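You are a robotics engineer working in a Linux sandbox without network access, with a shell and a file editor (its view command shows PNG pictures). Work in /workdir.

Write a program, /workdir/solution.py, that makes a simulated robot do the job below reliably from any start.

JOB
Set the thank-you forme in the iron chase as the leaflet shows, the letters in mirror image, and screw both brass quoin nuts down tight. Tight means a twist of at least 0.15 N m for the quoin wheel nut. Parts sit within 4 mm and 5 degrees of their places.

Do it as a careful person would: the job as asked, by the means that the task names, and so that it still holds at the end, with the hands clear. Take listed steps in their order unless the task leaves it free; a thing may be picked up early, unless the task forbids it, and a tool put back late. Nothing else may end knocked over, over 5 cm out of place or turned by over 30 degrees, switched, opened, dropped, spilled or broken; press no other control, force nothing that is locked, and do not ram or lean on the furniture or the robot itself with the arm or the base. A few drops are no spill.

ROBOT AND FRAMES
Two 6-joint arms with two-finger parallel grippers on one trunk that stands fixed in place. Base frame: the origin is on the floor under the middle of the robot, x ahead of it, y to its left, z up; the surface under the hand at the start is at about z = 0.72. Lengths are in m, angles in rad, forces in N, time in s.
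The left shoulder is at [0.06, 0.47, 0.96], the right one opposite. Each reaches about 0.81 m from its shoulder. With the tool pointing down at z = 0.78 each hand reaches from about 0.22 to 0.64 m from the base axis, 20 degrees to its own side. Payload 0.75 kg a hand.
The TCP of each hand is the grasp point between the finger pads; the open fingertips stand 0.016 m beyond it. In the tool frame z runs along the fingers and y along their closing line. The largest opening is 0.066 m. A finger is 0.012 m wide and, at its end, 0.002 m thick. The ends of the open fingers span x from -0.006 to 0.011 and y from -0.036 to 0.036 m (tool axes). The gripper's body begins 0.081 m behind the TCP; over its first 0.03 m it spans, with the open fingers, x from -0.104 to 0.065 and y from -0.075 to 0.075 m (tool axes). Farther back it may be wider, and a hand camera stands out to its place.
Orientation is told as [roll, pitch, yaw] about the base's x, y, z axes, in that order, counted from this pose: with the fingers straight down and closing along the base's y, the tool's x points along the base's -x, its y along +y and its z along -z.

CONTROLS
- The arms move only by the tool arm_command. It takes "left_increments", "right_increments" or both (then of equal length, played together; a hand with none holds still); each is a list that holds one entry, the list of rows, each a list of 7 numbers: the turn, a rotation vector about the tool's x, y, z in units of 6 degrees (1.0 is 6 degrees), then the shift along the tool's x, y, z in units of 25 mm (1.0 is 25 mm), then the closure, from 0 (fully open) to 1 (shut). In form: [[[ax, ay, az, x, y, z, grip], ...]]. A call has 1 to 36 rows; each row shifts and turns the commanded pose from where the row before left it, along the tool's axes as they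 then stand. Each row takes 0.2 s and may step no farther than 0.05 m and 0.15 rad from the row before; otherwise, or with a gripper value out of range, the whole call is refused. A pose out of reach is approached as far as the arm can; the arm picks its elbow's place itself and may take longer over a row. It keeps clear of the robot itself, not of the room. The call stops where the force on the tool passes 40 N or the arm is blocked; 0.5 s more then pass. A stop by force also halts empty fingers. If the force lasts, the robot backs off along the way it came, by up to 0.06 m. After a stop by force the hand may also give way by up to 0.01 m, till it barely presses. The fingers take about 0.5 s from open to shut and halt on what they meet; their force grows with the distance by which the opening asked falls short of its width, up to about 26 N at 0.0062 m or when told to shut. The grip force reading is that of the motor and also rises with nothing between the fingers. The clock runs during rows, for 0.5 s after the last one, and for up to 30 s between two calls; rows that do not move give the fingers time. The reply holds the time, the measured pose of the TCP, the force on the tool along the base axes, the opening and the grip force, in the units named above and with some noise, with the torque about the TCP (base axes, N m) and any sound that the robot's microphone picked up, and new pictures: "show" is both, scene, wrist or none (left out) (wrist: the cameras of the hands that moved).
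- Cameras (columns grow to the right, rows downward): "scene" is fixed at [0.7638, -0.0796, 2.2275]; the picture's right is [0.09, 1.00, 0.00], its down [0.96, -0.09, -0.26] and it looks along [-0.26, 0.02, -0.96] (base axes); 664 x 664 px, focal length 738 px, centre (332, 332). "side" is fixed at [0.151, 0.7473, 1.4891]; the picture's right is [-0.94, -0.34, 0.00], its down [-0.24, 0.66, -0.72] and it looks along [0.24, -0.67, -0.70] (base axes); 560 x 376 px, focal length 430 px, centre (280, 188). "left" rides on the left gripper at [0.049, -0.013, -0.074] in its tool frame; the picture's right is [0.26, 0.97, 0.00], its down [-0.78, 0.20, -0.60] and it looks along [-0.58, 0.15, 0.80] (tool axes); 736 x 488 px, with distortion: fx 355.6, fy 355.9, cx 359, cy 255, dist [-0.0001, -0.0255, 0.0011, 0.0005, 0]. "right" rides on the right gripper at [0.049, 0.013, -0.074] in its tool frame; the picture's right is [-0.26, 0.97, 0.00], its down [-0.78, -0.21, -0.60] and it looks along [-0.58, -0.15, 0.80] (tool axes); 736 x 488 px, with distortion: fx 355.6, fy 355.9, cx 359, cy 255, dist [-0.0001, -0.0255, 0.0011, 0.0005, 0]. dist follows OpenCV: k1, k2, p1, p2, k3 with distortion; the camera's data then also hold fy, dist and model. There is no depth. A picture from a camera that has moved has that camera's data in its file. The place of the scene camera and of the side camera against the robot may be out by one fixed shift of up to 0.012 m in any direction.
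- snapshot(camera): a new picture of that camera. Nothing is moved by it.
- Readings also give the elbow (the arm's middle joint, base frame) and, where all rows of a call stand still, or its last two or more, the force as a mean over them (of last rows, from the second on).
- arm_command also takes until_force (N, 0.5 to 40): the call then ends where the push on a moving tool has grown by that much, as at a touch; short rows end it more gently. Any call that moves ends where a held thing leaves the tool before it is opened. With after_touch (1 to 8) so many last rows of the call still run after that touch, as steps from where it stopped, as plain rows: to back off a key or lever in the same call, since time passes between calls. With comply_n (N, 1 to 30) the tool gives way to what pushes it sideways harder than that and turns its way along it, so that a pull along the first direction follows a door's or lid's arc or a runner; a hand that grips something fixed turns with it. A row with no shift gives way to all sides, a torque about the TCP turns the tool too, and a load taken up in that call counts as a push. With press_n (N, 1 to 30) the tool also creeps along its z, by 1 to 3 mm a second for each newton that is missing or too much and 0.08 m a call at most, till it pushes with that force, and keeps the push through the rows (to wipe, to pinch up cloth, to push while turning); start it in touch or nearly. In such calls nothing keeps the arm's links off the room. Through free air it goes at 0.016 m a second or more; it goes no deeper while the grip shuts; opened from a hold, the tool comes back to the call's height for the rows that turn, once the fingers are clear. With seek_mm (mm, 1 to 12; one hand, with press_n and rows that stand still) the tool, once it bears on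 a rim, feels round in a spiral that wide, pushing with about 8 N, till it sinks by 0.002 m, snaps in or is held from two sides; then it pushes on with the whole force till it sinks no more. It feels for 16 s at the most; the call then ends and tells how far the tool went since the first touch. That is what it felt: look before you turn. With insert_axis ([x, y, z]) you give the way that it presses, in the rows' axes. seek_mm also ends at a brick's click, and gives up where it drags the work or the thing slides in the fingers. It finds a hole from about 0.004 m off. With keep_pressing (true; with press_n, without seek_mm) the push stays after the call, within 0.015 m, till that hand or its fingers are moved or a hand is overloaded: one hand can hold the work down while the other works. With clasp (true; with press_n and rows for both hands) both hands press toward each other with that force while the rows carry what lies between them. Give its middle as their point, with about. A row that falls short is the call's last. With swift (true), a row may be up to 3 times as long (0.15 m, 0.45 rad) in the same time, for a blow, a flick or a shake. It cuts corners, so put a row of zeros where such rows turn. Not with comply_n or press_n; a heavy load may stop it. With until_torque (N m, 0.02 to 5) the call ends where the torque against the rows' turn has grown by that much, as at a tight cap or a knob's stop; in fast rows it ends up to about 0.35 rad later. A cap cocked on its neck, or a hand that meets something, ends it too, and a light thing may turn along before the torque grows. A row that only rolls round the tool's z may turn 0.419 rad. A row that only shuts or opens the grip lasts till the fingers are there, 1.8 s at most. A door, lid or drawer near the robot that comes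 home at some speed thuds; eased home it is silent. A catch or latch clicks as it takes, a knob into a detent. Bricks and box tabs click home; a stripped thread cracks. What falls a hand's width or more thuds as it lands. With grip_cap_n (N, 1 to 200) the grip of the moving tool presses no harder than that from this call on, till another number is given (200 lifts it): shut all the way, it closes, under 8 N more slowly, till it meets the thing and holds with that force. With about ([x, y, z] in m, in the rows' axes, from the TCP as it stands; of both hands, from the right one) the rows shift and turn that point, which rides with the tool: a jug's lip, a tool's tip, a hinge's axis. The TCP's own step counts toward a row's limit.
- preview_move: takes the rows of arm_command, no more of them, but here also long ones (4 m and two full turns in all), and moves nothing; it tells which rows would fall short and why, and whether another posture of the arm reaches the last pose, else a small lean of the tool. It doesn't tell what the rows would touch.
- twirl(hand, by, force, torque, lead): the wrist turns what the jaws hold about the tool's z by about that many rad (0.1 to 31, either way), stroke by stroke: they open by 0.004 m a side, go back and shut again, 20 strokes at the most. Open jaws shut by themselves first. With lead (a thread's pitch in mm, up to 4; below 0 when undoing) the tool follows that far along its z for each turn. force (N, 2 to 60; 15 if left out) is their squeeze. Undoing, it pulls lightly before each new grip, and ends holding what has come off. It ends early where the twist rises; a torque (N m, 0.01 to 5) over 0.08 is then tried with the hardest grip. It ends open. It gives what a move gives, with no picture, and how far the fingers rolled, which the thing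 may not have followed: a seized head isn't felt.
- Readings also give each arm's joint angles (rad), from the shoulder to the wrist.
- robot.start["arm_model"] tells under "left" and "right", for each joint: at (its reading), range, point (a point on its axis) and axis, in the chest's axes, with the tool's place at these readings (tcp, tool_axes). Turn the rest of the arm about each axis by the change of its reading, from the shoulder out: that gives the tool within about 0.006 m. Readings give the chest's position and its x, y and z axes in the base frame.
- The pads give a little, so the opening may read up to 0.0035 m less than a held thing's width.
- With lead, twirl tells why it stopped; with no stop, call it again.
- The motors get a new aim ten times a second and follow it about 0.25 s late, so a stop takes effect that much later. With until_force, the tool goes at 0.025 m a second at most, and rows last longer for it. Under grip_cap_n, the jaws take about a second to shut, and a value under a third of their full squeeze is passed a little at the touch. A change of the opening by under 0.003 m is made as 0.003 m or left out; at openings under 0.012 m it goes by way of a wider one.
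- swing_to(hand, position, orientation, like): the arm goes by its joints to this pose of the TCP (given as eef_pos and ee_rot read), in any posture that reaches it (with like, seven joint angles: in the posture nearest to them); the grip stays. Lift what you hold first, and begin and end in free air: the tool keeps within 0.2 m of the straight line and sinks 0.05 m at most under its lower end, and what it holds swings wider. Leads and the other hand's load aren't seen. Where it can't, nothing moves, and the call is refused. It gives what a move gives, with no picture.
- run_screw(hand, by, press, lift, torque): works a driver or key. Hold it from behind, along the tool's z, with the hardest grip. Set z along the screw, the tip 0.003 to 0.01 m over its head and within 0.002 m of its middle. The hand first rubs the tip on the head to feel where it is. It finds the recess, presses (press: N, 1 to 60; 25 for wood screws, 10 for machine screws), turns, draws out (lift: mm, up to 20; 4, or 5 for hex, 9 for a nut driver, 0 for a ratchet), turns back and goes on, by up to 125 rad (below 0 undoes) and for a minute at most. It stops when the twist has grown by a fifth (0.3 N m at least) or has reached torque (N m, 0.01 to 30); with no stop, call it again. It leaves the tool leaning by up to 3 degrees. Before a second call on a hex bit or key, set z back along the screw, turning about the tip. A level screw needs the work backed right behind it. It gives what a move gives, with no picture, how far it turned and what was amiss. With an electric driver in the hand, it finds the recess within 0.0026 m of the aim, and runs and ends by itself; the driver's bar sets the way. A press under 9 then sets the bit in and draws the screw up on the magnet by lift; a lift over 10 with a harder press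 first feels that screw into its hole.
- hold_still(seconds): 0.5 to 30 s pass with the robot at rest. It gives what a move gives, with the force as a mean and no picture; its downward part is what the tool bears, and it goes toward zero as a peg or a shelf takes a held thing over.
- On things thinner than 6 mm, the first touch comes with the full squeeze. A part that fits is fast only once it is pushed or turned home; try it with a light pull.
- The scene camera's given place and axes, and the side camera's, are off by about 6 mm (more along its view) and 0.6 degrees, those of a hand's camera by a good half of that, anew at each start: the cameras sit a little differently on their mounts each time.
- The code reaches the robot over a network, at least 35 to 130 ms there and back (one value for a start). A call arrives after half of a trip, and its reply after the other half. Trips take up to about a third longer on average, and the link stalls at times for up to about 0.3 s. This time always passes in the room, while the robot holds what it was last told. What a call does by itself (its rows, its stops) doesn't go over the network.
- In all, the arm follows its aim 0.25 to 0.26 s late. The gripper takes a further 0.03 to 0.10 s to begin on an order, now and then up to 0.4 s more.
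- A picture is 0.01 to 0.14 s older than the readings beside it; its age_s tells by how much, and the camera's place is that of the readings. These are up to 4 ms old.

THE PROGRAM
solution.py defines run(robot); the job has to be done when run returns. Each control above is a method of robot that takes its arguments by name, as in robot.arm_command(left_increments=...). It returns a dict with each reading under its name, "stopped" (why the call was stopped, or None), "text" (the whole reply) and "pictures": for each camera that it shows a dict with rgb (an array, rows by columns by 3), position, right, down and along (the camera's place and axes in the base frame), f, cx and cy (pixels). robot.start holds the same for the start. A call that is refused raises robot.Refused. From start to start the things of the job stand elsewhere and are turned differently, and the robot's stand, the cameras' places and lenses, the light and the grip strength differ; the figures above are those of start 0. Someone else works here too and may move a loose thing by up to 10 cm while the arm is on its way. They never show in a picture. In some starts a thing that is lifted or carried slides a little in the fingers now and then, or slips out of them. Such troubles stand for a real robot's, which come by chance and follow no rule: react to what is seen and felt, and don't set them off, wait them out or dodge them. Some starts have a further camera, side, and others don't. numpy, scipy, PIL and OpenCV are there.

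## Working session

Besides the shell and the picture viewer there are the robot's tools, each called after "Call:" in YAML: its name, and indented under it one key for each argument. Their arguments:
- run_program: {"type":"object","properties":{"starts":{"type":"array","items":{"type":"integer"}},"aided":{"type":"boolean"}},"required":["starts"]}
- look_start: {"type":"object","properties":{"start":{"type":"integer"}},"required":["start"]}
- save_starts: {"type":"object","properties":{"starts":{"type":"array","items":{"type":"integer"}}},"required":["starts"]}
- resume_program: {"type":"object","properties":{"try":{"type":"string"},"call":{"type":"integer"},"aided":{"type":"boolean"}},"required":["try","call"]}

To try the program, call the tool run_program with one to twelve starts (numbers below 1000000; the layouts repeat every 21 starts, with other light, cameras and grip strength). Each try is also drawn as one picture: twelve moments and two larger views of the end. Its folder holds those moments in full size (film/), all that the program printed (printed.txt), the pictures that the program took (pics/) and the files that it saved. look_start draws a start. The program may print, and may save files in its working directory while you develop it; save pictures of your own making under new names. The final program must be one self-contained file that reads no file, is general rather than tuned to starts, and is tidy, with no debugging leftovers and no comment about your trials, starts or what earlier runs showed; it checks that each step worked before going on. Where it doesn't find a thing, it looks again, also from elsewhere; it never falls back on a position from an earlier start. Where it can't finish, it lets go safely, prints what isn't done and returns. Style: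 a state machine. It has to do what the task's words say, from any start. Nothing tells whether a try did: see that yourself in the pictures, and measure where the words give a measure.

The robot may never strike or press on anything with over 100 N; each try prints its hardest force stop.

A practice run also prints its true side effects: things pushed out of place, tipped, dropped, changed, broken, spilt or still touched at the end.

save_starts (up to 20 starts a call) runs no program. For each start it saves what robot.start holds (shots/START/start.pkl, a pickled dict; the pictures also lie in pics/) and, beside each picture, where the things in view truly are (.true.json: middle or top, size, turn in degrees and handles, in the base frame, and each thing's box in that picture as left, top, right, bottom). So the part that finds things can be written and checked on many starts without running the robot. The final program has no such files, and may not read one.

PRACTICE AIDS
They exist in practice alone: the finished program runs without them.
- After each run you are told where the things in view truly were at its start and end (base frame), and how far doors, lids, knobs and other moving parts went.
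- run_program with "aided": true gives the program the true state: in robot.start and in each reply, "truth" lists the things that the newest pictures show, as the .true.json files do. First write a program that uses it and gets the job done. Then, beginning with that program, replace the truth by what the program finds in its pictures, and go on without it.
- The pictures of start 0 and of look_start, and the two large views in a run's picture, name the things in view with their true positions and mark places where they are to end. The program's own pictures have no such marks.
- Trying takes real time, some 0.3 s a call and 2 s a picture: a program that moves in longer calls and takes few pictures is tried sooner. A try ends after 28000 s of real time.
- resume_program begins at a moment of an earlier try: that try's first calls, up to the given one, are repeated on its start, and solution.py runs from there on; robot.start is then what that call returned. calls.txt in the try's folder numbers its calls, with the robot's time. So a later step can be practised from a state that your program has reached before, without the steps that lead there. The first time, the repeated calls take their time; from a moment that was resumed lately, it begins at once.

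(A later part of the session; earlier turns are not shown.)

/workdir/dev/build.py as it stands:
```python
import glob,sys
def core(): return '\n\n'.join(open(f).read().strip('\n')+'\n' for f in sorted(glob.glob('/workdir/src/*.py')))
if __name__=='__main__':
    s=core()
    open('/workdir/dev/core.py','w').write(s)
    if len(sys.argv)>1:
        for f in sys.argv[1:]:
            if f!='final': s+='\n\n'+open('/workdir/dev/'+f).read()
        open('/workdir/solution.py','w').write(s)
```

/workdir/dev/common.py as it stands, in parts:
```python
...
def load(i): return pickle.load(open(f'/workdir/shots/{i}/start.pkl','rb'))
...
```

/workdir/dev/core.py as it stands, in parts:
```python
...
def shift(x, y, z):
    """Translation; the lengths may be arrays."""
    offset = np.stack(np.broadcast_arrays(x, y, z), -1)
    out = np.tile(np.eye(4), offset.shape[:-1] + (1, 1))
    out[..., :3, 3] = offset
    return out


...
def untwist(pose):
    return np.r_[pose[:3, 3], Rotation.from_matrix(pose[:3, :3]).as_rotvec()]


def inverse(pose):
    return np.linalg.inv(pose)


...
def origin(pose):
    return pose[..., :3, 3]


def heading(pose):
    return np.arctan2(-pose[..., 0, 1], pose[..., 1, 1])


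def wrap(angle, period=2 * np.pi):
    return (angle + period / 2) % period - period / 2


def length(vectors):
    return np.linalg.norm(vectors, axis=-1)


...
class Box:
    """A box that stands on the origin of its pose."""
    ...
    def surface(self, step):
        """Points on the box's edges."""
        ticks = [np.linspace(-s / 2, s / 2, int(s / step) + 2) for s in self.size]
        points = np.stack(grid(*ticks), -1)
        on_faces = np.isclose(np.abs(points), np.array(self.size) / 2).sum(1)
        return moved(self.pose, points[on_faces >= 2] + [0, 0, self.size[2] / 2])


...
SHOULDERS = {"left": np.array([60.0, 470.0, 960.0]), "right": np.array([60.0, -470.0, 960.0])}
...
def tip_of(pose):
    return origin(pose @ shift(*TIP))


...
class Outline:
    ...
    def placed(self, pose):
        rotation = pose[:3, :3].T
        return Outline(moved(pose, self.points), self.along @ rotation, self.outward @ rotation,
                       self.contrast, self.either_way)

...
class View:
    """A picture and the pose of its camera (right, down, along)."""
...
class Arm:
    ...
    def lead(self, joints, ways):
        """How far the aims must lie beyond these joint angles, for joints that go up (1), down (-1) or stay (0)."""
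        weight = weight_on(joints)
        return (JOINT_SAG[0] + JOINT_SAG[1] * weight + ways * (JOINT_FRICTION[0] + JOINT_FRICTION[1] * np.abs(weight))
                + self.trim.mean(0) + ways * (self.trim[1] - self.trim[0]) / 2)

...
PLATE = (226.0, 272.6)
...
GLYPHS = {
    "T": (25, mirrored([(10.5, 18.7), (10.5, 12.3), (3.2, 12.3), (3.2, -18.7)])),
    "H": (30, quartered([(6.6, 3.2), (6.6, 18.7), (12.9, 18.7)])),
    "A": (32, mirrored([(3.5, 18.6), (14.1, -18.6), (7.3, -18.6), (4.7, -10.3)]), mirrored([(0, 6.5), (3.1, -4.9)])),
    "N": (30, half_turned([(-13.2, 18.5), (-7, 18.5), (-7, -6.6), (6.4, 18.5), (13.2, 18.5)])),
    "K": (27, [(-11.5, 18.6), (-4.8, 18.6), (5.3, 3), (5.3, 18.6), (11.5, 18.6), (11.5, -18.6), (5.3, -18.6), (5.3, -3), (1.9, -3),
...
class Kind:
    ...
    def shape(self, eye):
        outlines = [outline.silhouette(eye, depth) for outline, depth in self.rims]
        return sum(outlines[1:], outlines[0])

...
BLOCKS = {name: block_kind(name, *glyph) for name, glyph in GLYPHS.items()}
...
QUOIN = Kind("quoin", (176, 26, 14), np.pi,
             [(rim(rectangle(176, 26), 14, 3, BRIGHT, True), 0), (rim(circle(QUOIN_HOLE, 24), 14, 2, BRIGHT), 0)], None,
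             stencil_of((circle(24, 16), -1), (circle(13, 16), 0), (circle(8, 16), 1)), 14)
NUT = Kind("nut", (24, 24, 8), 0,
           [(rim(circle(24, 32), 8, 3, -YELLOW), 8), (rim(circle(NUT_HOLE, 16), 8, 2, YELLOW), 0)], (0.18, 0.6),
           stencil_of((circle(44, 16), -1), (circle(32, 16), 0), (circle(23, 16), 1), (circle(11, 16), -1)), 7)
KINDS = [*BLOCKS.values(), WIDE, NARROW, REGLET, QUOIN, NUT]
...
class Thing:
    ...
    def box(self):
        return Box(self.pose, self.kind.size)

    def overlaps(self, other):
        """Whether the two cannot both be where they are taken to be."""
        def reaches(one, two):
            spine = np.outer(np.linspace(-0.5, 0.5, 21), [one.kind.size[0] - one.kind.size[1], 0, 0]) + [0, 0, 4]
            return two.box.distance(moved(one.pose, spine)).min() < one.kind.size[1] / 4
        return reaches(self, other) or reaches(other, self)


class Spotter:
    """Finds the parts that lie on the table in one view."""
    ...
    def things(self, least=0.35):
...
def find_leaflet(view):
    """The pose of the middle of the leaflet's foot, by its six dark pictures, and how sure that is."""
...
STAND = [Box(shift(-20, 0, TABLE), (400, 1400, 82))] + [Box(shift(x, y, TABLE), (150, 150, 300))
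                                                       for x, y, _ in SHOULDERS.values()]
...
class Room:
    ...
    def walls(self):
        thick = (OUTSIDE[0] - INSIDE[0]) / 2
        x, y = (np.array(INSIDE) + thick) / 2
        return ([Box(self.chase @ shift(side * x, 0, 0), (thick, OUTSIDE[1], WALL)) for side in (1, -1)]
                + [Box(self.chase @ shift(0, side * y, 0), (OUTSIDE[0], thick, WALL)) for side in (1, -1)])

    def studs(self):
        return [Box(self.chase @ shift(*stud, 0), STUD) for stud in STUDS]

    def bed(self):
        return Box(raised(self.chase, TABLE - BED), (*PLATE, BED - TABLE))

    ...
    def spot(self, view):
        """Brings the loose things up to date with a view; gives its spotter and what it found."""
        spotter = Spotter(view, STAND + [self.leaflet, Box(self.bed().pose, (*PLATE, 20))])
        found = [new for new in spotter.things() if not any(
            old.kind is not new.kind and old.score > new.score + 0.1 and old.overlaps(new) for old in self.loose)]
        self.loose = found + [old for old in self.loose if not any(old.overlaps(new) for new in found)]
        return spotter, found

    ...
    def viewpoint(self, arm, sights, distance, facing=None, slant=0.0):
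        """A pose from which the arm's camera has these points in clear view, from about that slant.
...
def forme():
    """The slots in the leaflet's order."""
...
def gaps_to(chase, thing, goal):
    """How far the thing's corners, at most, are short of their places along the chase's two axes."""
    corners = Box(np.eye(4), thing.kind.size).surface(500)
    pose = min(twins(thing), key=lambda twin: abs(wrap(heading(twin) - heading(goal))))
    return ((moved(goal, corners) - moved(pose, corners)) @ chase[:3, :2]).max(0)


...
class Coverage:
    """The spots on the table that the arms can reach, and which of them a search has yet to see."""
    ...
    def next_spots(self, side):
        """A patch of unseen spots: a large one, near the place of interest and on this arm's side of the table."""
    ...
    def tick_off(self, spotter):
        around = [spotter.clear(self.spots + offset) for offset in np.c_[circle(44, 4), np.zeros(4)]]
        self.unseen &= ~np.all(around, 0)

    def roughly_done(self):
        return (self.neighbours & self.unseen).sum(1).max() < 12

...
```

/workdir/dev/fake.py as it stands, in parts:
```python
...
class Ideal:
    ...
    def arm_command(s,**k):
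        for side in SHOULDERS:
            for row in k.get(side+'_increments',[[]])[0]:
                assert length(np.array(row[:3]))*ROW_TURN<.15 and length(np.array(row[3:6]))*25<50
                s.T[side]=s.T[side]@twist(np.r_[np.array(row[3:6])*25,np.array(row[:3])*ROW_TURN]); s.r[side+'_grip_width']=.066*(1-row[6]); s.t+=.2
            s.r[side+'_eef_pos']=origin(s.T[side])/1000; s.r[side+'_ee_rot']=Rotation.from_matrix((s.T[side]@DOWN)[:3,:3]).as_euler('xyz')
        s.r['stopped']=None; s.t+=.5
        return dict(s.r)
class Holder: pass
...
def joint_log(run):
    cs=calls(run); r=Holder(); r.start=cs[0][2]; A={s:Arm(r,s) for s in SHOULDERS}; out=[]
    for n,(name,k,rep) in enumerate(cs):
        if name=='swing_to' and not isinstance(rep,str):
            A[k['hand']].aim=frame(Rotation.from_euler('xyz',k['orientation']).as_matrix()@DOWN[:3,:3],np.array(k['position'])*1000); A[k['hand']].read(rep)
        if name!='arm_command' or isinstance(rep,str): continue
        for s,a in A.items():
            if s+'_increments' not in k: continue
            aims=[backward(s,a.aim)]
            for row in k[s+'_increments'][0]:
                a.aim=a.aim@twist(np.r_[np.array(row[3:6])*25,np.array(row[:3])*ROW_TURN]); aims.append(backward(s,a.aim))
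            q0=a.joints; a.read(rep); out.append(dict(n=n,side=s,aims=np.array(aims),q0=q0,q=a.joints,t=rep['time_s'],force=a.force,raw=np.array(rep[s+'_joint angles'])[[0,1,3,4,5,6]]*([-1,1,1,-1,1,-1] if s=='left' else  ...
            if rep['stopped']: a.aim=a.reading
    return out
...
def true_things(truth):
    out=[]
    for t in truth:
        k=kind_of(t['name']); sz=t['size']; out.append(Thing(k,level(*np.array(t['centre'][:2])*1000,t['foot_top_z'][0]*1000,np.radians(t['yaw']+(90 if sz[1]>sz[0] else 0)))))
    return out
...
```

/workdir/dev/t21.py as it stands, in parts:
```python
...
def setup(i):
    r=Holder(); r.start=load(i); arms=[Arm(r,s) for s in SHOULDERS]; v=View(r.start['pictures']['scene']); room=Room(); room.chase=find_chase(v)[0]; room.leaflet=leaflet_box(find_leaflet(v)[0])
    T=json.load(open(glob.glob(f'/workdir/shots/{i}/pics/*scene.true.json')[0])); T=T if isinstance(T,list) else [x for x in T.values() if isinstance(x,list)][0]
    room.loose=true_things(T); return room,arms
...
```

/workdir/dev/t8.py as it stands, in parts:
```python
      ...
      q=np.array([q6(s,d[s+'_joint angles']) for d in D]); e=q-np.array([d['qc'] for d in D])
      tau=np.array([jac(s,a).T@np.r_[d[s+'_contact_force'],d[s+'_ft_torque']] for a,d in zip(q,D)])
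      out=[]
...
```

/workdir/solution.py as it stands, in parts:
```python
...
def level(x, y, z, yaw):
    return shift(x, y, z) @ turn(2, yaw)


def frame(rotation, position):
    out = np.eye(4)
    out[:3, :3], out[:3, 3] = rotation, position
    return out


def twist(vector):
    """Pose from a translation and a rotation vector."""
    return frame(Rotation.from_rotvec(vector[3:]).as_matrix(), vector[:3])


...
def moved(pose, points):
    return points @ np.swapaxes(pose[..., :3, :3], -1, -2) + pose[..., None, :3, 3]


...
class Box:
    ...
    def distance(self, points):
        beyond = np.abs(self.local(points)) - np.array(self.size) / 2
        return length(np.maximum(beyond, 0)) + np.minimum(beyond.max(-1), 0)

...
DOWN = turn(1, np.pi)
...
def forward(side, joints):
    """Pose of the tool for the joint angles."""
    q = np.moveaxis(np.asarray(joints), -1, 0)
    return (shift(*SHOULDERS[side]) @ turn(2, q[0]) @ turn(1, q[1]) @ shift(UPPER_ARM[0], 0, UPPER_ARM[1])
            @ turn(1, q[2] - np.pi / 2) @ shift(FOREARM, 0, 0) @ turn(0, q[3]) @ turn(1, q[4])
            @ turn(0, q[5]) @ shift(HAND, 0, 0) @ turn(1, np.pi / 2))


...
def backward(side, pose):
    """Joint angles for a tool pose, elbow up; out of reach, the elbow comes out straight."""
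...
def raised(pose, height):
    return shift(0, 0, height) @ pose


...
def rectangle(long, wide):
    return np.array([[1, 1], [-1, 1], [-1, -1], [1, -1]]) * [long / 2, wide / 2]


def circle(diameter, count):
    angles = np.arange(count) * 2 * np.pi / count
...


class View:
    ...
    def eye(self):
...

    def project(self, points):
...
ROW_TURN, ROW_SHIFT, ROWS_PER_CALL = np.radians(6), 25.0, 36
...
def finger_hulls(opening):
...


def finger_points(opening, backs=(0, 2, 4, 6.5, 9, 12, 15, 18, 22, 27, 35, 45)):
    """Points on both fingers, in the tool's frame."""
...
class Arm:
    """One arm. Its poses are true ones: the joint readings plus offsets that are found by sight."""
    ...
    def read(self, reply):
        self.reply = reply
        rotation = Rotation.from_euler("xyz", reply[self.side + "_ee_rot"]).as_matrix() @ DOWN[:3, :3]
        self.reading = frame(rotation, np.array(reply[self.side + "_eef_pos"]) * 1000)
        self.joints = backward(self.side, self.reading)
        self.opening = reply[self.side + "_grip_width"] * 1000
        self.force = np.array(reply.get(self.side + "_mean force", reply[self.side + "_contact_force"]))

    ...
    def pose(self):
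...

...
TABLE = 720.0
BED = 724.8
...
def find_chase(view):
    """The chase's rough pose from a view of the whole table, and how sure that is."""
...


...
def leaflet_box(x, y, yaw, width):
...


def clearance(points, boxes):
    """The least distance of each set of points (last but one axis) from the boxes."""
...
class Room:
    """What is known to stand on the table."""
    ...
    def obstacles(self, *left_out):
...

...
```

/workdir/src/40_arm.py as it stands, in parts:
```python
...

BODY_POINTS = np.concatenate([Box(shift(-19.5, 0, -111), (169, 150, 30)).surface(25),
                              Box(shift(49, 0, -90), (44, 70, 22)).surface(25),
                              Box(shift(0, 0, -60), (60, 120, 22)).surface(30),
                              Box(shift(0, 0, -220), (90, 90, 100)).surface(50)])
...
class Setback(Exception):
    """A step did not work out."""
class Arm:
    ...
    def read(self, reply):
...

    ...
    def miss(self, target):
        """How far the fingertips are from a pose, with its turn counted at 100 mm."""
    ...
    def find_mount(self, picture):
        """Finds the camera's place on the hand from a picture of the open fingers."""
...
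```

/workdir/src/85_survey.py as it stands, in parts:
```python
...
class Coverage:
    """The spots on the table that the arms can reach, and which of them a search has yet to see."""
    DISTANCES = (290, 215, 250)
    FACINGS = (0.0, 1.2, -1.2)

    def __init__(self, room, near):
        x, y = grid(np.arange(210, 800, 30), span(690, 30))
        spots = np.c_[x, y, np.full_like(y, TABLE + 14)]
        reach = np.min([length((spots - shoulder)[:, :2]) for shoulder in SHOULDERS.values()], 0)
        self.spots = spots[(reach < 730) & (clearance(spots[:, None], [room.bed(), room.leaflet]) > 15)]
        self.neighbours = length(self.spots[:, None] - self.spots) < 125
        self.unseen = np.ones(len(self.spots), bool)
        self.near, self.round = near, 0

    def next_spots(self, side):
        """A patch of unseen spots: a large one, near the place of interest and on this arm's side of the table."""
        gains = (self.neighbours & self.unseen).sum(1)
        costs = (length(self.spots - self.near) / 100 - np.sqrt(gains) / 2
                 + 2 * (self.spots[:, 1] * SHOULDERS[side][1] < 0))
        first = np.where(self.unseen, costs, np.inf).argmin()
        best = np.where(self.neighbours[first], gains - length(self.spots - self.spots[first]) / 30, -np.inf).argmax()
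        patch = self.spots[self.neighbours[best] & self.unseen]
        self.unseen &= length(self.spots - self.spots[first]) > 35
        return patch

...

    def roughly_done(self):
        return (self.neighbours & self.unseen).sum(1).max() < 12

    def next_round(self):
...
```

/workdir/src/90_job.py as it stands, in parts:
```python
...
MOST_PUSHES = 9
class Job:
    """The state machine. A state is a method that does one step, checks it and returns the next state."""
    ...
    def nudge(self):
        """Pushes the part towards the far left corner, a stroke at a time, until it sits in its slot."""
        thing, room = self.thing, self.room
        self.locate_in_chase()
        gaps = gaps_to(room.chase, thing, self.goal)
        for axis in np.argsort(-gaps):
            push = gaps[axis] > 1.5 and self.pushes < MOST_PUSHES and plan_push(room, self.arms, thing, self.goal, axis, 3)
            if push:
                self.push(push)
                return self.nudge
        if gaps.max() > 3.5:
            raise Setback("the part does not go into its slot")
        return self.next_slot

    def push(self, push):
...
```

View /workdir/tmp/a.png

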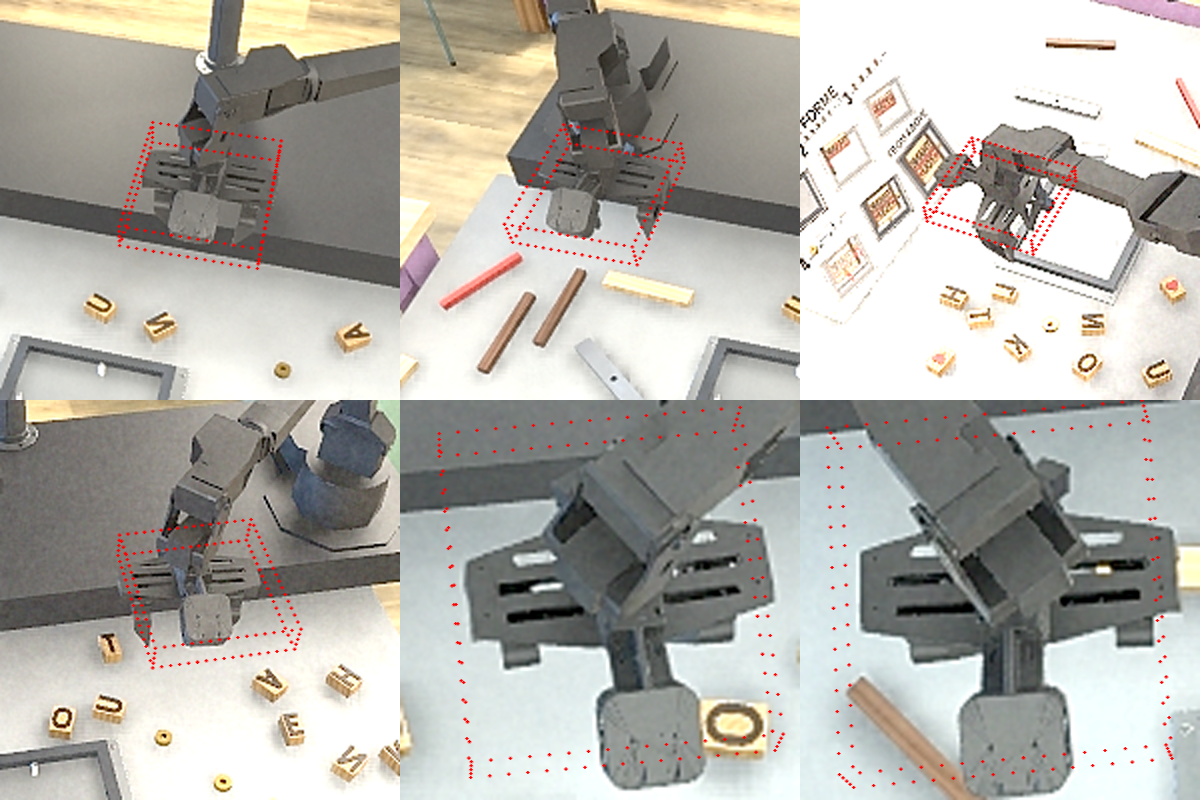

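```bash
cd /workdir; python - <<'EOF'
p='/workdir/src/40_arm.py'; s=open(p).read()
s=s.replace("""BODY_POINTS = np.concatenate([Box(shift(-19.5, 0, -111), (169, 150, 30)).surface(25),
                              Box(shift(49, 0, -90), (44, 70, 22)).surface(25),
""","""BODY_POINTS = np.concatenate([Box(shift(0, 0, -111), (76, 150, 30)).surface(30),
                              Box(shift(-66, 0, -121), (84, 56, 40)).surface(30),
                              Box(shift(49, 0, -100), (44, 70, 32)).surface(35),
""")
open(p,'w').write(s)
p='/workdir/src/90_job.py'; s=open(p).read()
s=s.replace("""        if gaps.max() > 3.5:
            raise Setback("the part does not go into its slot")
        return self.next_slot
""","""        if gaps.max() > 3.5 and self.pushes == MOST_PUSHES:
            self.pushes = 0
            raise Setback("the part does not go into its slot")
        for slot, other in room.placed.items():
            if other is not thing and other.overlaps(thing):
                other.pose = room.chase @ slot.pose
        return self.next_slot
""")
open(p,'w').write(s)
EOF
cat > dev/hook.py <<'EOF'
import pickle, time, traceback, io, zlib, base64
np.set_printoptions(precision=1, suppress=True, linewidth=200)


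class Recorder:
    """Development aid: keeps every reply so that a try can be replayed."""
    def __init__(self, robot):
        self.robot, self.start, self.Refused = robot, robot.start, robot.Refused
        self.file = open('calls.pkl', 'wb'); self.n = 0; self.truth = {}; self.last = robot.start
        self.keep('start', {}, robot.start)
    def keep(self, name, args, reply):
        r = dict(reply) if isinstance(reply, dict) else reply
        if isinstance(r, dict): self.last = reply
        if isinstance(r, dict) and r.get('pictures'):
            r['pictures'] = {k: dict(p, rgb=cv2.imencode('.png', p['rgb'])[1]) for k, p in r['pictures'].items()}
        pickle.dump((name, args, r), self.file); self.file.flush()
    def __getattr__(self, name):
        def call(**args):
            self.n += 1
            try: reply = getattr(self.robot, name)(**args)
            except self.Refused as e:
                self.keep(name, args, str(e)); raise
            self.keep(name, args, reply)
            return reply
        return call


def freeze(job, extra=None):
    class P(pickle.Pickler):
        def persistent_id(s, o):
            if o is job.robot: return 'robot'
            if isinstance(o, Kind): return o.name
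            if isinstance(o, np.ndarray) and o.ndim == 3 and o.shape[0] > 300 and o.shape[2] == 3: return 'none'
            if isinstance(o, Calibration): return 'none'
            if isinstance(o, type) and globals().get(o.__name__) is o: return 'class ' + o.__name__
    f = io.BytesIO(); P(f).dump(({k: v for k, v in vars(job).items() if not callable(v)}, extra)); return zlib.compress(f.getvalue())


def thaw(blob, robot):
    class U(pickle.Unpickler):
        def persistent_load(s, k):
            if k.startswith('class '): return globals()[k[6:]]
            return robot if k == 'robot' else None if k == 'none' else [x for x in KINDS if x.name == k][0]
    d, extra = U(io.BytesIO(zlib.decompress(blob))).load(); job = Job(robot); vars(job).update(d); return job, extra


LOG = None
def log(*a):
    if LOG: print(*a, file=LOG, flush=True)
def xyw(P): return '%.1f %.1f %.1f %.1fd' % (*origin(P), np.degrees(heading(P)))
def tilt_of(P): return round(float(np.degrees(np.arccos(min(1, abs(P[2, 2]))))))


def instrument(job):
    rb = job.robot; G = globals(); states = open('states.pkl', 'wb')
    def truth_of(thing):
        best = None
        for t in rb.last.get('truth') or []:
            c = np.array(t['centre']) * 1000; d = c - origin(thing @ shift(0, 0, 7))
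            if best is None or length(d[:2]) < length(best[0][:2]): best = d, t
        return '' if best is None or length(best[0][:2]) > 15 else ' true-fit %s z%.1f %.1fd' % (best[0][:2], best[1]['foot_top_z'][0] * 1000 - origin(thing)[2], wrap(best[1]['yaw'] - np.degrees(heading(thing)), 90))
    def wrapf(name, after):
        f = G[name]
        def g(*a, **k):
            r = f(*a, **k); after(r, *a, **k); return r
        G[name] = g
    wrapf('find_near', lambda r, v, t, *a: log('   #%d near' % rb.n, t.kind.name, 'sh %.2f n %d' % (r.share, r.matched), 'moved', untwist(inverse(t.pose) @ r.pose) * [1, 1, 1, 57, 57, 57], 'doubt', r.doubt[:3], truth_of(r.pose)))
    wrapf('find_in_hand', lambda r, v, a: log('   #%d in hand sh %.2f n %d' % (rb.n, r.share, r.matched), r.values * [1, 1, 1, 57, 57, 57], 'open %.1f' % a.opening, truth_of(r.pose)))
    wrapf('plan_transfer', lambda p, *a: log('   plan', p.arm.side, 'tilt', tilt_of(p.grip), 'tip', tip_of(p.grip), 'w', p.width, 'staged' if p.staged else 'gap %s' % origin(job.goal - p.target)[:2], xyw(p.target)))
    wrapf('plan_push', lambda p, room, arms, t, goal, axis, *a: log('   push axis', axis, 'gaps', gaps_to(room.chase, t, goal), *(['NONE'] if p is None else [p.arm.side, 'tilt', tilt_of(p.start), 'open', p.opening, 'stroke %.1f' % length(origin(p.end - p.start))])))
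    def wrapm(cls, name, after, before=lambda *a, **k: None):
        f = getattr(cls, name)
        def g(*a, **k):
            b = before(*a, **k); r = f(*a, **k); after(b, r, *a, **k); return r
        setattr(cls, name, g)
    wrapm(Arm, 'settle', lambda b, r, a, T, *x: log('     settle %.1f -> %.1f in %d' % (b[0], a.miss(T), rb.n - b[1])), lambda a, T, *x: (a.miss(T), rb.n))
    wrapm(Arm, 'glide', lambda b, r, a, T, *x, **k: k.get('free', True) or log('     #%d contact glide miss' % rb.n, tip_of(a.pose) - tip_of(T), 'F', a.force))
    wrapm(Job, 'align', lambda b, r, j, v: log('     align', tip_of(j.arm.pose) - b), lambda j, v: tip_of(j.arm.pose))
    wrapm(Room, 'spot', lambda b, r, *a: log('   #%d spot' % rb.n, ' '.join('%s:%.2f' % (t.kind.name[:3], t.score) for t in r[1])))
    step = job.step
    def logged(state):
        log('#%d t%.0f cpu%.0f %s %s' % (rb.n, rb.last['time_s'], time.process_time(), state.__name__, job.slot.kind.name if job.to_do else ''))
        pickle.dump((rb.n, state.__name__, freeze(job)), states); states.flush()
        return step(state)
    job.step = logged


def run(robot):
    global LOG
    LOG = open('log.txt', 'w'); robot = Recorder(robot); G = globals(); real = print
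    G['print'] = lambda *a, **k: (real(*a, **k), k or real('!! #%d' % robot.n, *a, file=LOG, flush=True))
    try:
        job, first = thaw(base64.b64decode(RESUME[1]), robot)[0], RESUME[0] if 'RESUME' in G else None
    except NameError:
        job, first = Job(robot), 'prepare'
        if 'SLOTS' in G: job.to_do = [job.to_do[i] for i in SLOTS]
    instrument(job)
    try:
        state = getattr(job, first)
        while state: state = job.step(state)
        pickle.dump((robot.n, 'end', freeze(job)), open('states.pkl', 'ab'))
        if 'after' in G: after(job)
    except Exception:
        traceback.print_exc(); log(traceback.format_exc())
EOF
cat > dev/opt.py <<'EOF'
SLOTS = [0, 1, 2, 3, 15, 17]
EOF
cd dev; python build.py hook.py opt.py; export OMP_NUM_THREADS=1 OPENBLAS_NUM_THREADS=1
cat > t24.py <<'EOF'
# survey dry run: coverage views without pictures
from t21 import *
for i in (0,19):
    room,arms=setup(i); st=load(i)
    for a in arms: a.find_mount(st['pictures'][a.side])
    c=Coverage(room,origin(room.chase)); side='right'; n=0; t0=time.time(); out=[]
    while c.unseen.any():
        sp=c.next_spots(side); a=min(arms,key=lambda a: length(sp.mean(0)-SHOULDERS[a.side])); P=room.viewpoint(a,sp,290,0.0); side=a.side
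        if P is not None:
            v=View(st['pictures'][side],P@a.mount); v.free=a.blank.free; c.tick_off(Spotter(v,STAND+[room.leaflet,Box(room.bed().pose,(*PLATE,20))]))
        out.append('%s(%d,%d)%d%s%s'%(side[0],*sp.mean(0)[:2],c.unseen.sum(),'' if P is not None else 'X','*' if c.roughly_done() else ''))
    print(i,len(c.spots),' '.join(out),time.time()-t0)
EOF
python t24.py
```

```text
0 755 r(290,-60)687 r(600,-360)617 r(330,-360)541 r(666,-180)520 r(280,-205)494 l(274,101)458 l(570,213)408 l(507,145)399 l(622,45)397 l(256,147)383 l(310,20)378 l(600,90)377 l(330,480)289 l(249,363)233 r(630,-75)231 r(360,-90)230 r(556,-474)184 r(258,-492)137 r(210,-330)135 r(210,-360)130 r(210,-390)124 r(703,-631)106 r(210,-420)104 r(412,-663)89 r(210,-450)88 l(705,546)43 l(660,345)38 l(705,390)36 l(439,645)10* l(765,420)8* l(370,620)5* l(210,630)4* r(750,-570)2* r(480,-630)1* l(750,690)0* 3.306554079055786
19 777 r(323,-30)720 r(510,-301)623 r(330,-240)563 r(316,-1)543 r(643,-185)534 l(373,110)508 l(642,279)470 l(511,294)438 l(330,390)364 l(312,167)354 l(242,336)331 l(705,492)296 l(218,313)291 r(266,-159)278 r(680,-150)276 r(615,-210)266 r(291,-461)197 r(450,-180)196 r(222,-90)195 r(663,-600)152 r(210,-240)148 r(210,-330)145 r(440,-622)122 r(210,-390)120 r(705,-530)111 r(210,-450)103 r(210,-510)100 r(620,-540)97 r(213,-582)95 l(694,407)87 l(503,580)55 l(210,60)54 l(210,270)51 l(213,402)39 l(720,420)37 l(213,431)29* l(210,450)26* l(720,450)25* l(229,580)17* l(210,570)15* l(210,630)13* l(555,690)11* l(210,660)9* r(213,-611)6* r(210,-630)4* r(210,-660)2* r(210,-690)1* l(210,690)0* 4.182201862335205
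```

```bash
cd /workdir; python - <<'EOF'
p='/workdir/src/85_survey.py'; s=open(p).read()
s=s.replace("np.arange(210, 800, 30)","np.arange(235, 800, 30)").replace("[room.bed(), room.leaflet]) > 15)]","[room.bed(), room.leaflet]) > 30)]")
s=s.replace("""        gains = (self.neighbours & self.unseen).sum(1)
        costs = (length(self.spots - self.near) / 100 - np.sqrt(gains) / 2
                 + 2 * (self.spots[:, 1] * SHOULDERS[side][1] < 0))
""","""        gains = self.gains()
        costs = (length(self.spots - self.near) / 120 - np.sqrt(gains) / 2 + 10 * (gains < self.SLIVER)
                 + 3 * (self.spots[:, 1] * SHOULDERS[side][1] < 0))
""")
s=s.replace("""    def roughly_done(self):
        return (self.neighbours & self.unseen).sum(1).max() < 12
""","""    def gains(self):
        \"\"\"How many unseen spots lie round each spot.\"\"\"
        return (self.neighbours & self.unseen).sum(1)

    def roughly_done(self):
        return not (self.gains()[self.unseen] >= self.SLIVER).any()
""")
s=s.replace("""    FACINGS = (0.0, 1.2, -1.2)
""","""    FACINGS = (0.0, 1.2, -1.2)
    SLIVER = 11
""")
open(p,'w').write(s)
EOF
cd dev; python build.py hook.py opt.py; export OMP_NUM_THREADS=1 OPENBLAS_NUM_THREADS=1; python t24.py
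```

```text
0 686 r(295,-60)627 r(625,-360)560 r(415,-420)480 r(625,-267)460 r(296,-357)401 l(289,141)352 l(547,323)291 l(355,420)216 l(282,324)181 l(701,581)137 l(457,617)111 r(245,-207)104 r(492,-615)53* r(695,-160)50* r(242,-22)46* r(235,-375)39* r(415,-555)29* r(265,-636)24* l(600,170)18* l(265,210)17* l(235,450)9* l(725,470)6* l(400,570)2* r(760,-510)0* 2.2937235832214355
19 707 r(315,-30)647 r(625,-330)584 r(414,-362)508 r(299,-267)449 r(701,-215)438 l(566,271)378 l(354,362)290 l(275,165)273 l(574,550)224 l(280,491)169 l(405,647)142 r(663,-613)105 r(253,-473)60 r(462,-650)43* r(271,-33)36* r(250,-180)34* r(755,-530)28* r(565,-600)25* r(343,-648)20* l(245,120)18* l(685,345)14* l(235,270)9* l(235,390)6* l(337,612)1* l(745,690)0* 2.3141016960144043
```

Call:
run_program:
  starts: [0,10]
  aided: true

```text
start 0: the program ran to its end; ended at 9 s after 5 calls; force stops 0; side effects: none; picture: runs/009_start0/film.png
truly, at the start (base frame, m): wood letter o block middle [0.328, 0.155, 0.732], turned 169.0 degrees; wood letter t block middle [0.44, 0.419, 0.732], turned -59.0 degrees; wood heart ornament middle [0.538, 0.243, 0.732], turned -84.0 degrees; wood letter n block middle [0.418, 0.153, 0.732], turned -64.0 degrees; wood letter u block middle [0.304, -0.067, 0.732], turned 99.0 degrees; wood letter k block middle [0.533, 0.168, 0.732], turned -148.0 degrees; wood letter a block middle [0.461, 0.332, 0.732], turned -92.0 degrees; wood heart ornament middle [0.544, 0.322, 0.732], turned 86.0 degrees; wood letter h block middle [0.452, 0.083, 0.732], turned -80.0 degrees; wood letter y block middle [0.535, 0.474, 0.732], turned 93.0 degrees; wide furniture block middle [0.276, -0.18, 0.727], turned 84.0 degrees; wide furniture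 block middle [0.631, -0.345, 0.727], turned -8.0 degrees; narrow furniture block middle [0.388, -0.36, 0.727], turned 130.0 degrees; narrow furniture block middle [0.637, -0.455, 0.727], turned 32.0 degrees; reglet strip middle [0.342, -0.585, 0.727], turned 170.0 degrees; quoin bar middle [0.503, -0.351, 0.727], turned -90.0 degrees
truly, at the end (base frame, m): wood letter o block middle [0.328, 0.155, 0.732], turned 169.0 degrees; wood letter t block middle [0.44, 0.419, 0.732], turned -59.0 degrees; wood heart ornament middle [0.538, 0.243, 0.732], turned -84.0 degrees; wood letter n block middle [0.418, 0.153, 0.732], turned -64.0 degrees; wood letter u block middle [0.304, -0.067, 0.732], turned 99.0 degrees; wood letter k block middle [0.533, 0.168, 0.732], turned -148.0 degrees; wood letter a block middle [0.461, 0.332, 0.732], turned -92.0 degrees; wood heart ornament middle [0.544, 0.322, 0.732], turned 86.0 degrees; wood letter h block middle [0.452, 0.083, 0.732], turned -80.0 degrees; wood letter y block middle [0.535, 0.474, 0.732], turned 93.0 degrees; wide furniture block middle [0.276, -0.18, 0.727], turned 84.0 degrees; wide furniture block middle [0.631, -0.345, 0.727], turned -8.0 degrees; narrow furniture block middle [0.388, -0.36, 0.727], turned 130.0 degrees; narrow furniture block middle [0.637, -0.455, 0.727], turned 32.0 degrees; reglet strip middle [0.342, -0.585, 0.727], turned 170.0 degrees; quoin bar middle [0.503, -0.351, 0.727], turned -90.0 degrees
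Traceback (most recent call last):
  File "solution.py", line 1835, in run
    while state: state = job.step(state)
                         ~~~~~~~~^^^^^^^
  File "solution.py", line 1817, in logged
    log('#%d t%.0f cpu%.0f %s %s' % (rb.n, rb.last['time_s'], time.process_time(), state.__name__, job.slot.kind.name if job.to_do else ''))
                                           ~~~~~~~^^^^^^^^^^
KeyError: 'time_s'

start 10: the program ran to its end; ended at 9 s after 5 calls; force stops 0; side effects: none; picture: runs/009_start10/film.png
truly, at the start (base frame, m): wood letter o block middle [0.326, -0.151, 0.732], turned -106.0 degrees; wood letter t block middle [0.371, 0.271, 0.732], turned -116.0 degrees; wood heart ornament middle [0.456, 0.096, 0.732], turned 86.0 degrees; wood letter n block middle [0.372, -0.093, 0.732], turned -174.0 degrees; wood letter u block middle [0.271, 0.002, 0.732], turned 27.0 degrees; wood letter k block middle [0.357, 0.113, 0.732], turned 179.0 degrees; wood letter a block middle [0.565, 0.185, 0.732], turned -109.0 degrees; wood heart ornament middle [0.46, 0.186, 0.732], turned 35.0 degrees; wood letter h block middle [0.617, 0.389, 0.732], turned -104.0 degrees; wood letter y block middle [0.523, 0.336, 0.732], turned -116.0 degrees; wide furniture block middle [0.333, -0.353, 0.727], turned -97.0 degrees; wide furniture block middle [0.487, -0.371, 0.727], turned -66.0 degrees; narrow furniture block middle [0.396, -0.392, 0.727], turned -179.0 degrees; narrow furniture block middle [0.451, -0.575, 0.727], turned 130.0 degrees; reglet strip middle [0.358, -0.662, 0.727], turned 175.0 degrees; quoin bar middle [0.63, -0.472, 0.727], turned 34.0 degrees
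truly, at the end (base frame, m): wood letter o block middle [0.326, -0.151, 0.732], turned -106.0 degrees; wood letter t block middle [0.371, 0.271, 0.732], turned -116.0 degrees; wood heart ornament middle [0.456, 0.096, 0.732], turned 86.0 degrees; wood letter n block middle [0.372, -0.093, 0.732], turned -174.0 degrees; wood letter u block middle [0.271, 0.002, 0.732], turned 27.0 degrees; wood letter k block middle [0.357, 0.113, 0.732], turned 179.0 degrees; wood letter a block middle [0.565, 0.185, 0.732], turned -109.0 degrees; wood heart ornament middle [0.46, 0.186, 0.732], turned 35.0 degrees; wood letter h block middle [0.617, 0.389, 0.732], turned -104.0 degrees; wood letter y block middle [0.523, 0.336, 0.732], turned -116.0 degrees; wide furniture block middle [0.333, -0.353, 0.727], turned -97.0 degrees; wide furniture block middle [0.487, -0.371, 0.727], turned -66.0 degrees; narrow furniture block middle [0.396, -0.392, 0.727], turned -179.0 degrees; narrow furniture block middle [0.451, -0.575, 0.727], turned 130.0 degrees; reglet strip middle [0.358, -0.662, 0.727], turned 175.0 degrees; quoin bar middle [0.63, -0.472, 0.727], turned 34.0 degrees
Traceback (most recent call last):
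  File "solution.py", line 1835, in run
    while state: state = job.step(state)
                         ~~~~~~~~^^^^^^^
  File "solution.py", line 1817, in logged
    log('#%d t%.0f cpu%.0f %s %s' % (rb.n, rb.last['time_s'], time.process_time(), state.__name__, job.slot.kind.name if job.to_do else ''))
                                           ~~~~~~~^^^^^^^^^^
KeyError: 'time_s'
```

```bash
cd /workdir/dev; sed -i "s/if isinstance(r, dict): self.last = reply/if isinstance(r, dict) and 'time_s' in r: self.last = reply/" hook.py
cat > mock.py <<'EOF'
"""Crude stand-in for the robot: catches exceptions and logic slips only."""
import sys,os,json,glob,pickle
sys.path.insert(0,'/workdir/dev')
from fake import *
from common import load
COL={'wide furniture':(190,165,125),'narrow furniture':(92,70,61),'reglet':(170,70,66),'quoin':(170,170,172),'nut':(175,145,75)}
class Mock:
    class Refused(Exception): pass
    def __init__(s,i,seed=0,slip=0):
        s.st=load(i); s.rs=np.random.default_rng(seed); v=View(s.st['pictures']['scene']); s.slip=slip
        s.room=Room(); s.room.chase=find_chase(v)[0]@level(4,-3,0,.01); s.leaf=find_leaflet(v)[0]; s.room.leaflet=leaflet_box(s.leaf)
        T=json.load(open(glob.glob(f'/workdir/shots/{i}/pics/*scene.true.json')[0])); T=T if isinstance(T,list) else [x for x in T.values() if isinstance(x,list)][0]
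        s.things=s.room.loose=true_things(T)
        need=[x.kind for x in forme()]+[BLOCKS['E'],BLOCKS['L']]
        for t in s.things: need.remove(t.kind)
        for k in need:
            while True:
                t=Thing(k,level(s.rs.uniform(260,620),s.rs.uniform(-600,600),TABLE,s.rs.uniform(-3,3)))
                if clearance(t.box.surface(8)[None],s.room.obstacles()+[s.room.bed()])[0]>25: s.things.append(t); break
        h=Holder(); h.start=s.st; s.A={k:Arm(h,k) for k in SHOULDERS}; s.t=0
        for a in s.A.values(): a.errors[:6]=s.rs.normal(size=6)*[.01,.004,.004,.03,.03,.03]; a.held=None; a.cmd=a.reading; a.noise=0
        s.start=s.reply(list(SHOULDERS))
    def draw(s,a):
        p=dict(s.st['pictures'][a.side]); v=View(p,a.pose@a.mount); K=2; im=np.full((488*K,736*K,3),128,np.uint8)
        def poly(P,c):
            P=np.concatenate([np.linspace(x,y,6)[:-1] for x,y in zip(P,np.roll(P,-1,0))])
            if ((P-v.eye)@v.pose[:3,2]).min()>15: cv2.fillPoly(im,[np.round(((v.project(P)+.5)*K-.5)*4).astype(np.int32)],c,shift=2)
        def prism(T,C,z0,z1,c):
            lo,hi=(moved(T,np.c_[C,np.full(len(C),z)]) for z in (z0,z1))
            for i in range(len(C)): poly(np.array([lo[i-1],lo[i],hi[i],hi[i-1]]),tuple(int(x*.75) for x in c))
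            poly(hi,c)
        prism(s.room.bed().pose,rectangle(*PLATE),0,4.8,(150,150,150)); items=[]
        for w in s.room.walls(): items.append((w,lambda w=w:prism(w.pose,rectangle(*w.size[:2]),0,14,(55,55,58))))
        for w in s.room.studs(): items.append((Box(raised(w.pose,14),(8,8,8)),lambda w=w:prism(w.pose,circle(8,10),14,22,(200,200,200))))
        def part(t):
            k=t.kind; flat=lambda C,z,c:poly(moved(t.pose,np.c_[C,np.full(len(C),z)]),c)
            if k.name in BLOCKS:
                prism(t.pose,rectangle(*k.size[:2]),0,20,(170,132,86)); f,*hs=(np.array(q,float)[::-1,::-1]*[1,-1] for q in GLYPHS[k.name][1:])
                prism(t.pose,f,20,23,(110,30,35) if k.name=='heart' else (45,40,38)); [flat(h,23,(170,132,86)) for h in hs]
            else:
                prism(t.pose,circle(24,20) if k is NUT else rectangle(*k.size[:2]),0,k.size[2],COL[k.name])
                if k in (NUT,QUOIN): flat(circle(9,16),k.size[2],(40,40,40))
        items+=[(t.box,lambda t=t:part(t)) for t in s.things]
        for b,f in sorted(items,key=lambda x:(round(origin(x[0].pose)[2]+x[0].size[2])//4,-x[0].distance(v.eye[None])[0])): f()
        for h in finger_hulls(a.opening): cv2.fillConvexPoly(im,cv2.convexHull(np.round(v.project(moved(a.pose,h))*K).astype(np.int32)),(20,20,20))
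        p['rgb']=np.clip(cv2.resize(im,(736,488),interpolation=cv2.INTER_AREA)+s.rs.normal(0,1,(488,736,1)),0,255).astype(np.uint8); return p
    def reply(s,show=()):
        r=dict(time_s=s.t,stopped=None,text='',pictures={k:s.draw(s.A[k]) for k in show})
        for k,a in s.A.items():
            P=forward(k,a.joints); r.update({k+'_eef_pos':origin(P)/1000,k+'_ee_rot':Rotation.from_matrix((P@DOWN)[:3,:3]).as_euler('xyz'),k+'_grip_width':a.opening/1000,k+'_contact_force':[0,0,3],k+'_ft_torque':[0,0,0],k+'_joint angles':[0]*7})
        if show: r['truth']=[dict(name=t.kind.name,centre=origin(t.pose@shift(0,0,7))/1000,foot_top_z=[origin(t.pose)[2]/1000],yaw=np.degrees(heading(t.pose))) for t in s.things]
        return r
    def snapshot(s,camera): return dict(pictures={'scene':s.st['pictures']['scene']})
    def drop(s,a):
        t=a.held; a.held=None; inside=(np.abs(moved(inverse(s.room.chase),origin(t.pose)[None])[0,:2])<110).all()
        t.pose=level(*origin(t.pose)[:2],(BED+14*(t.kind is NUT) if inside else TABLE),heading(t.pose))
    def shove(s,t,d,depth=0):
        old=t.pose; t.pose=shift(*d,0)@t.pose; P=t.box.surface(3)+[0,0,1]; P=P[P[:,2]<origin(t.pose)[2]+5]
        ok=clearance(P[None],s.room.walls())[0]>-.1
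        for o in s.things:
            if ok and o is not t and length(origin(o.pose-t.pose))<130 and o.box.distance(P).min()<-.3 and o.box.distance(P-[*d,0]).min()>o.box.distance(P).min()+.1: ok=depth<6 and s.shove(o,d,depth+1)
        if not ok: t.pose=old
        return ok
    def row(s,a,g):
        q=backward(a.side,a.cmd); d=q-a.lead(q,0)-a.joints; fr=a.lead(q,1)-a.lead(q,0); step=np.sign(d)*np.maximum(np.abs(d)-fr,0)
        tip=tip_of(a.pose); a.joints=a.joints+step+(step!=0)*s.rs.normal(size=6)*.0008; move=tip_of(a.pose)-tip; want=66*(1-g)
        if a.held:
            a.held.pose=a.pose@a.rel
            if want>a.opening+2.5 or (s.rs.random()<s.slip and length(move)>8): s.drop(a); a.opening=want
            return
        for t in s.things:
            if length(origin(t.pose)-tip)>130: continue
            rel=inverse(a.pose)@t.pose; w=24 if t.kind is NUT else np.abs(rel[1,:2])@t.kind.size[:2]
            if want<w-4<a.opening and t.box.distance(tip_of(a.pose)[None])[0]<0 and abs(rel[1,3])<9:
                rel[1,3]=0; a.held,a.rel,a.opening=t,rel,w-1.5; t.pose=a.pose@rel; return
            if length(move[:2])>.2:
                for _ in range(12):
                    if t.box.distance(moved(a.pose,finger_points(a.opening))).min()>0 or not s.shove(t,move[:2]/length(move[:2])*.5): break
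        a.opening=want
    def arm_command(s,show=None,**k):
        sides=[x for x in SHOULDERS if x+'_increments' in k]
        for x in sides:
            a=s.A[x]; rows=k[x+'_increments'][0]; assert 1<=len(rows)<=36
            for row in rows:
                assert length(np.array(row[:3]))*ROW_TURN<.15 and length(np.array(row[3:6]))*25<50 and 0<=row[6]<=1
                a.cmd=a.cmd@twist(np.r_[np.array(row[3:6])*25,np.array(row[:3])*ROW_TURN]); s.row(a,row[6]); s.t+=.2
        s.t+=.6; return s.reply(sides if show else ())
    def swing_to(s,hand,position,orientation,like=None):
        a=s.A[hand]; a.cmd=frame(Rotation.from_euler('xyz',orientation).as_matrix()@DOWN[:3,:3],np.array(position)*1000); s.row(a,1-a.opening/66 if not a.held else 1); return s.reply()
    def hold_still(s,seconds): return s.reply()
if __name__=='__main__':
    i=int(sys.argv[1]); d=f'/workdir/tmp/mock{i}'; os.makedirs(d,exist_ok=True); os.chdir(d)
    G={'__name__':'builtins'}; exec(compile(open('/workdir/solution.py').read(),'/workdir/solution.py','exec'),G)
    m=Mock(i,slip=float(sys.argv[2]) if len(sys.argv)>2 else 0); G['run'](m)
    print('sim time',round(m.t),[ (sl.kind.name[:3],round(min(length(origin(t.pose-m.room.chase@sl.pose)) for t in m.things if t.kind is sl.kind),1)) for sl in forme()])
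EOF
python build.py hook.py opt.py; export OMP_NUM_THREADS=1 OPENBLAS_NUM_THREADS=1; time python mock.py 0 2>&1 | tail -20; tail -40 ../tmp/mock0/log.txt | cut -c1-200
```

```text
nudge: the narrow furniture is not where it was
nudge: the narrow furniture is not where it was
Not done: narrow furniture, wide furniture, K, N, quoin, nut
sim time 913 [('nar', np.float64(26.7)), ('wid', np.float64(296.5)), ('K', np.float64(163.4)), ('N', np.float64(217.1)), ('A', np.float64(395.5)), ('H', np.float64(192.5)), ('T', np.float64(542.3)), ('reg', np.float64(559.5)), ('hea', np.float64(243.8)), ('U', np.float64(191.2)), ('O', np.float64(265.3)), ('Y', np.float64(559.8)), ('hea', np.float64(358.1)), ('wid', np.float64(219.7)), ('nar', np.float64(124.4)), ('quo', np.float64(304.5)), ('quo', np.float64(195.1)), ('nut', np.float64(334.4)), ('nut', np.float64(394.3))]
#411 t854 cpu197 choose narrow furniture
#411 t854 cpu197 search narrow furniture
   #413 spot T:0.93 Y:0.88 O:0.76 N:0.68
#413 t858 cpu199 choose narrow furniture
#413 t858 cpu199 search narrow furniture
   #415 spot nut:0.93
#415 t862 cpu200 choose narrow furniture
#415 t862 cpu200 search narrow furniture
   #417 spot nut:0.97 T:0.91
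#417 t867 cpu201 choose narrow furniture
#417 t867 cpu201 search narrow furniture
   #419 spot L:0.91
#419 t872 cpu202 choose narrow furniture
#419 t872 cpu202 search narrow furniture
   #421 spot 
#421 t877 cpu202 choose narrow furniture
#421 t877 cpu202 search narrow furniture
   #423 spot 
#423 t880 cpu202 choose narrow furniture
#423 t880 cpu202 search narrow furniture
   #425 spot L:0.92
#425 t884 cpu203 choose narrow furniture
#425 t884 cpu203 search narrow furniture
   #427 spot 
#427 t888 cpu204 choose narrow furniture
#427 t888 cpu204 search narrow furniture
   #430 spot 
#430 t898 cpu204 choose narrow furniture
#430 t898 cpu204 search narrow furniture
   #432 spot reg:1.00
#432 t902 cpu204 choose narrow furniture
#432 t902 cpu204 search narrow furniture
   #434 spot 
#434 t905 cpu204 choose narrow furniture
#434 t905 cpu204 search narrow furniture
   #436 spot 
#436 t908 cpu204 choose narrow furniture
#436 t908 cpu205 search narrow furniture
#436 t908 cpu205 finish narrow furniture
!! #437 Not done: narrow furniture, wide furniture, K, N, quoin, nut
real	3m23.062s
user	3m21.848s
sys	0m2.798s
```

```bash
cd /workdir/dev; grep -v -E "survey|spot|search|choose" ../tmp/mock0/log.txt | head -50 | cut -c1-200
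```

```text
#0 t0 cpu7 prepare narrow furniture
#5 t7 cpu13 calibrate narrow furniture
#70 t149 cpu47 inspect narrow furniture
#73 t154 cpu49 grasp narrow furniture
   plan right tilt 25 tip [-24.9   0.    5. ] w 16 gap [ 4.9 12.1] 511.6 14.3 724.8 2.3d
   #75 near narrow furniture sh 1.00 n 95 moved [-0.9  0.   0.5  0.  -0.   0. ] doubt [0.9 0.1 0.4]  true-fit [0.9 0.4] z-0.5 -0.0d
     settle 0.5 -> 0.5 in 0
     settle 0.8 -> 0.8 in 0
   #80 in hand sh 1.00 n 65 [-0.6  0.1  0.7  0.  -0.   0. ] open 14.6  true-fit [0.6 0.1] z-0.3 -0.0d
#80 t165 cpu53 carry narrow furniture
#81 t170 cpu53 set_down narrow furniture
   #82 in hand sh 1.00 n 65 [-0. -0.  0. -0. -0.  0.] open 14.6  true-fit [ 0.9 -0.2] z0.0 -0.0d
     align [ 0.3 -0.1  0.3]
     settle 0.7 -> 0.7 in 0
     #84 contact glide miss [ 0.2 -0.4 -0. ] F [0 0 3]
#86 t177 cpu53 nudge narrow furniture
     align [-0.2 -0.   0.1]
   #88 near narrow furniture sh 1.00 n 95 moved [-0.3  0.5  0.4  0.   0.  -0. ] doubt [0.9 0.1 0.4]  true-fit [ 1.4 -0.1] z-0.4 0.1d
     align [0.2 0.2 0.1]
   #90 near narrow furniture sh 1.00 n 108 moved [ 0.6  0.4  0.3 -0.   0.   0. ] doubt [0.1 0.2 0.4]  true-fit [0.4 0. ] z-0.3 0.1d
   push axis 1 gaps [ 4.5 14.2] right tilt 21 open 56 stroke 22.1
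     settle 1.0 -> 1.0 in 0
     settle 0.4 -> 0.4 in 0
     #93 contact glide miss [0.2 0.1 0.7] F [0 0 3]
     #94 contact glide miss [0.1 0.6 0.5] F [0 0 3]
#95 t194 cpu55 nudge narrow furniture
     align [0.1 0.4 0.2]
   #97 near narrow furniture sh 0.51 n 56 moved [ -4.1 -13.1  -0.4  -0.   -0.    0.1] doubt [0.2 0.2 0.3]  true-fit [ 0.7 -8.6] z0.1 0.0d
     align [0.2 0.1 0.1]
   #99 near narrow furniture sh 0.29 n 31 moved [ -4.  -17.3  -0.1  -0.   -0.   -4.1] doubt [0.3 0.3 0.6]  true-fit [ 0.5 -4.3] z-0.1 4.2d
     align [-0.1  0.2 -0.1]
   #101 near narrow furniture sh 0.51 n 52 moved [ -4.2 -21.2  -0.   -0.   -0.   -0.3] doubt [0.6 0.3 0.9]  true-fit [ 0.5 -0.5] z-0.2 0.4d
     align [ 0.2 -0.4 -0. ]
   #104 near narrow furniture sh 0.04 n 4 moved [ -4.1 -10.8  -0.    0.    0.   -0. ] doubt [0.2 2.  0.6]  true-fit [  0.9 -10.9] z-0.2 0.1d
!! #104 nudge: the narrow furniture is not where it was
#104 t213 cpu56 recover narrow furniture
#106 t216 cpu56 inspect narrow furniture
#108 t221 cpu57 grasp narrow furniture
   plan right tilt 25 tip [24.9 -0.   5. ] w 16 gap [ 4.9 12.1] 511.6 14.3 724.8 -177.7d
   #110 near narrow furniture sh 1.00 n 94 moved [ 0.6  0.   0.2 -0.   0.  -0. ] doubt [0.9 0.1 0.4]  true-fit [ 0.4 -0.9] z-0.2 0.0d
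     settle 0.1 -> 0.1 in 0
     settle 0.7 -> 0.7 in 0
   #115 in hand sh 1.00 n 63 [-0.   0.1  0.3 -0.1 -0.1  0.1] open 14.7  true-fit [ 0.3 -0.8] z0.0 -0.0d
#115 t232 cpu60 carry narrow furniture
#116 t237 cpu61 set_down narrow furniture
   #117 in hand sh 0.97 n 60 [ 0.7 -0.  -0.3 -0.2 -0.2  0. ] open 14.7  true-fit [ 1.6 -0.2] z0.1 -0.1d
     align [ 0.4 -0.1  0.2]
     settle 0.5 -> 0.5 in 0
     #119 contact glide miss [ 0.   0.4 -0. ] F [0 0 3]
#121 t245 cpu61 nudge narrow furniture
```

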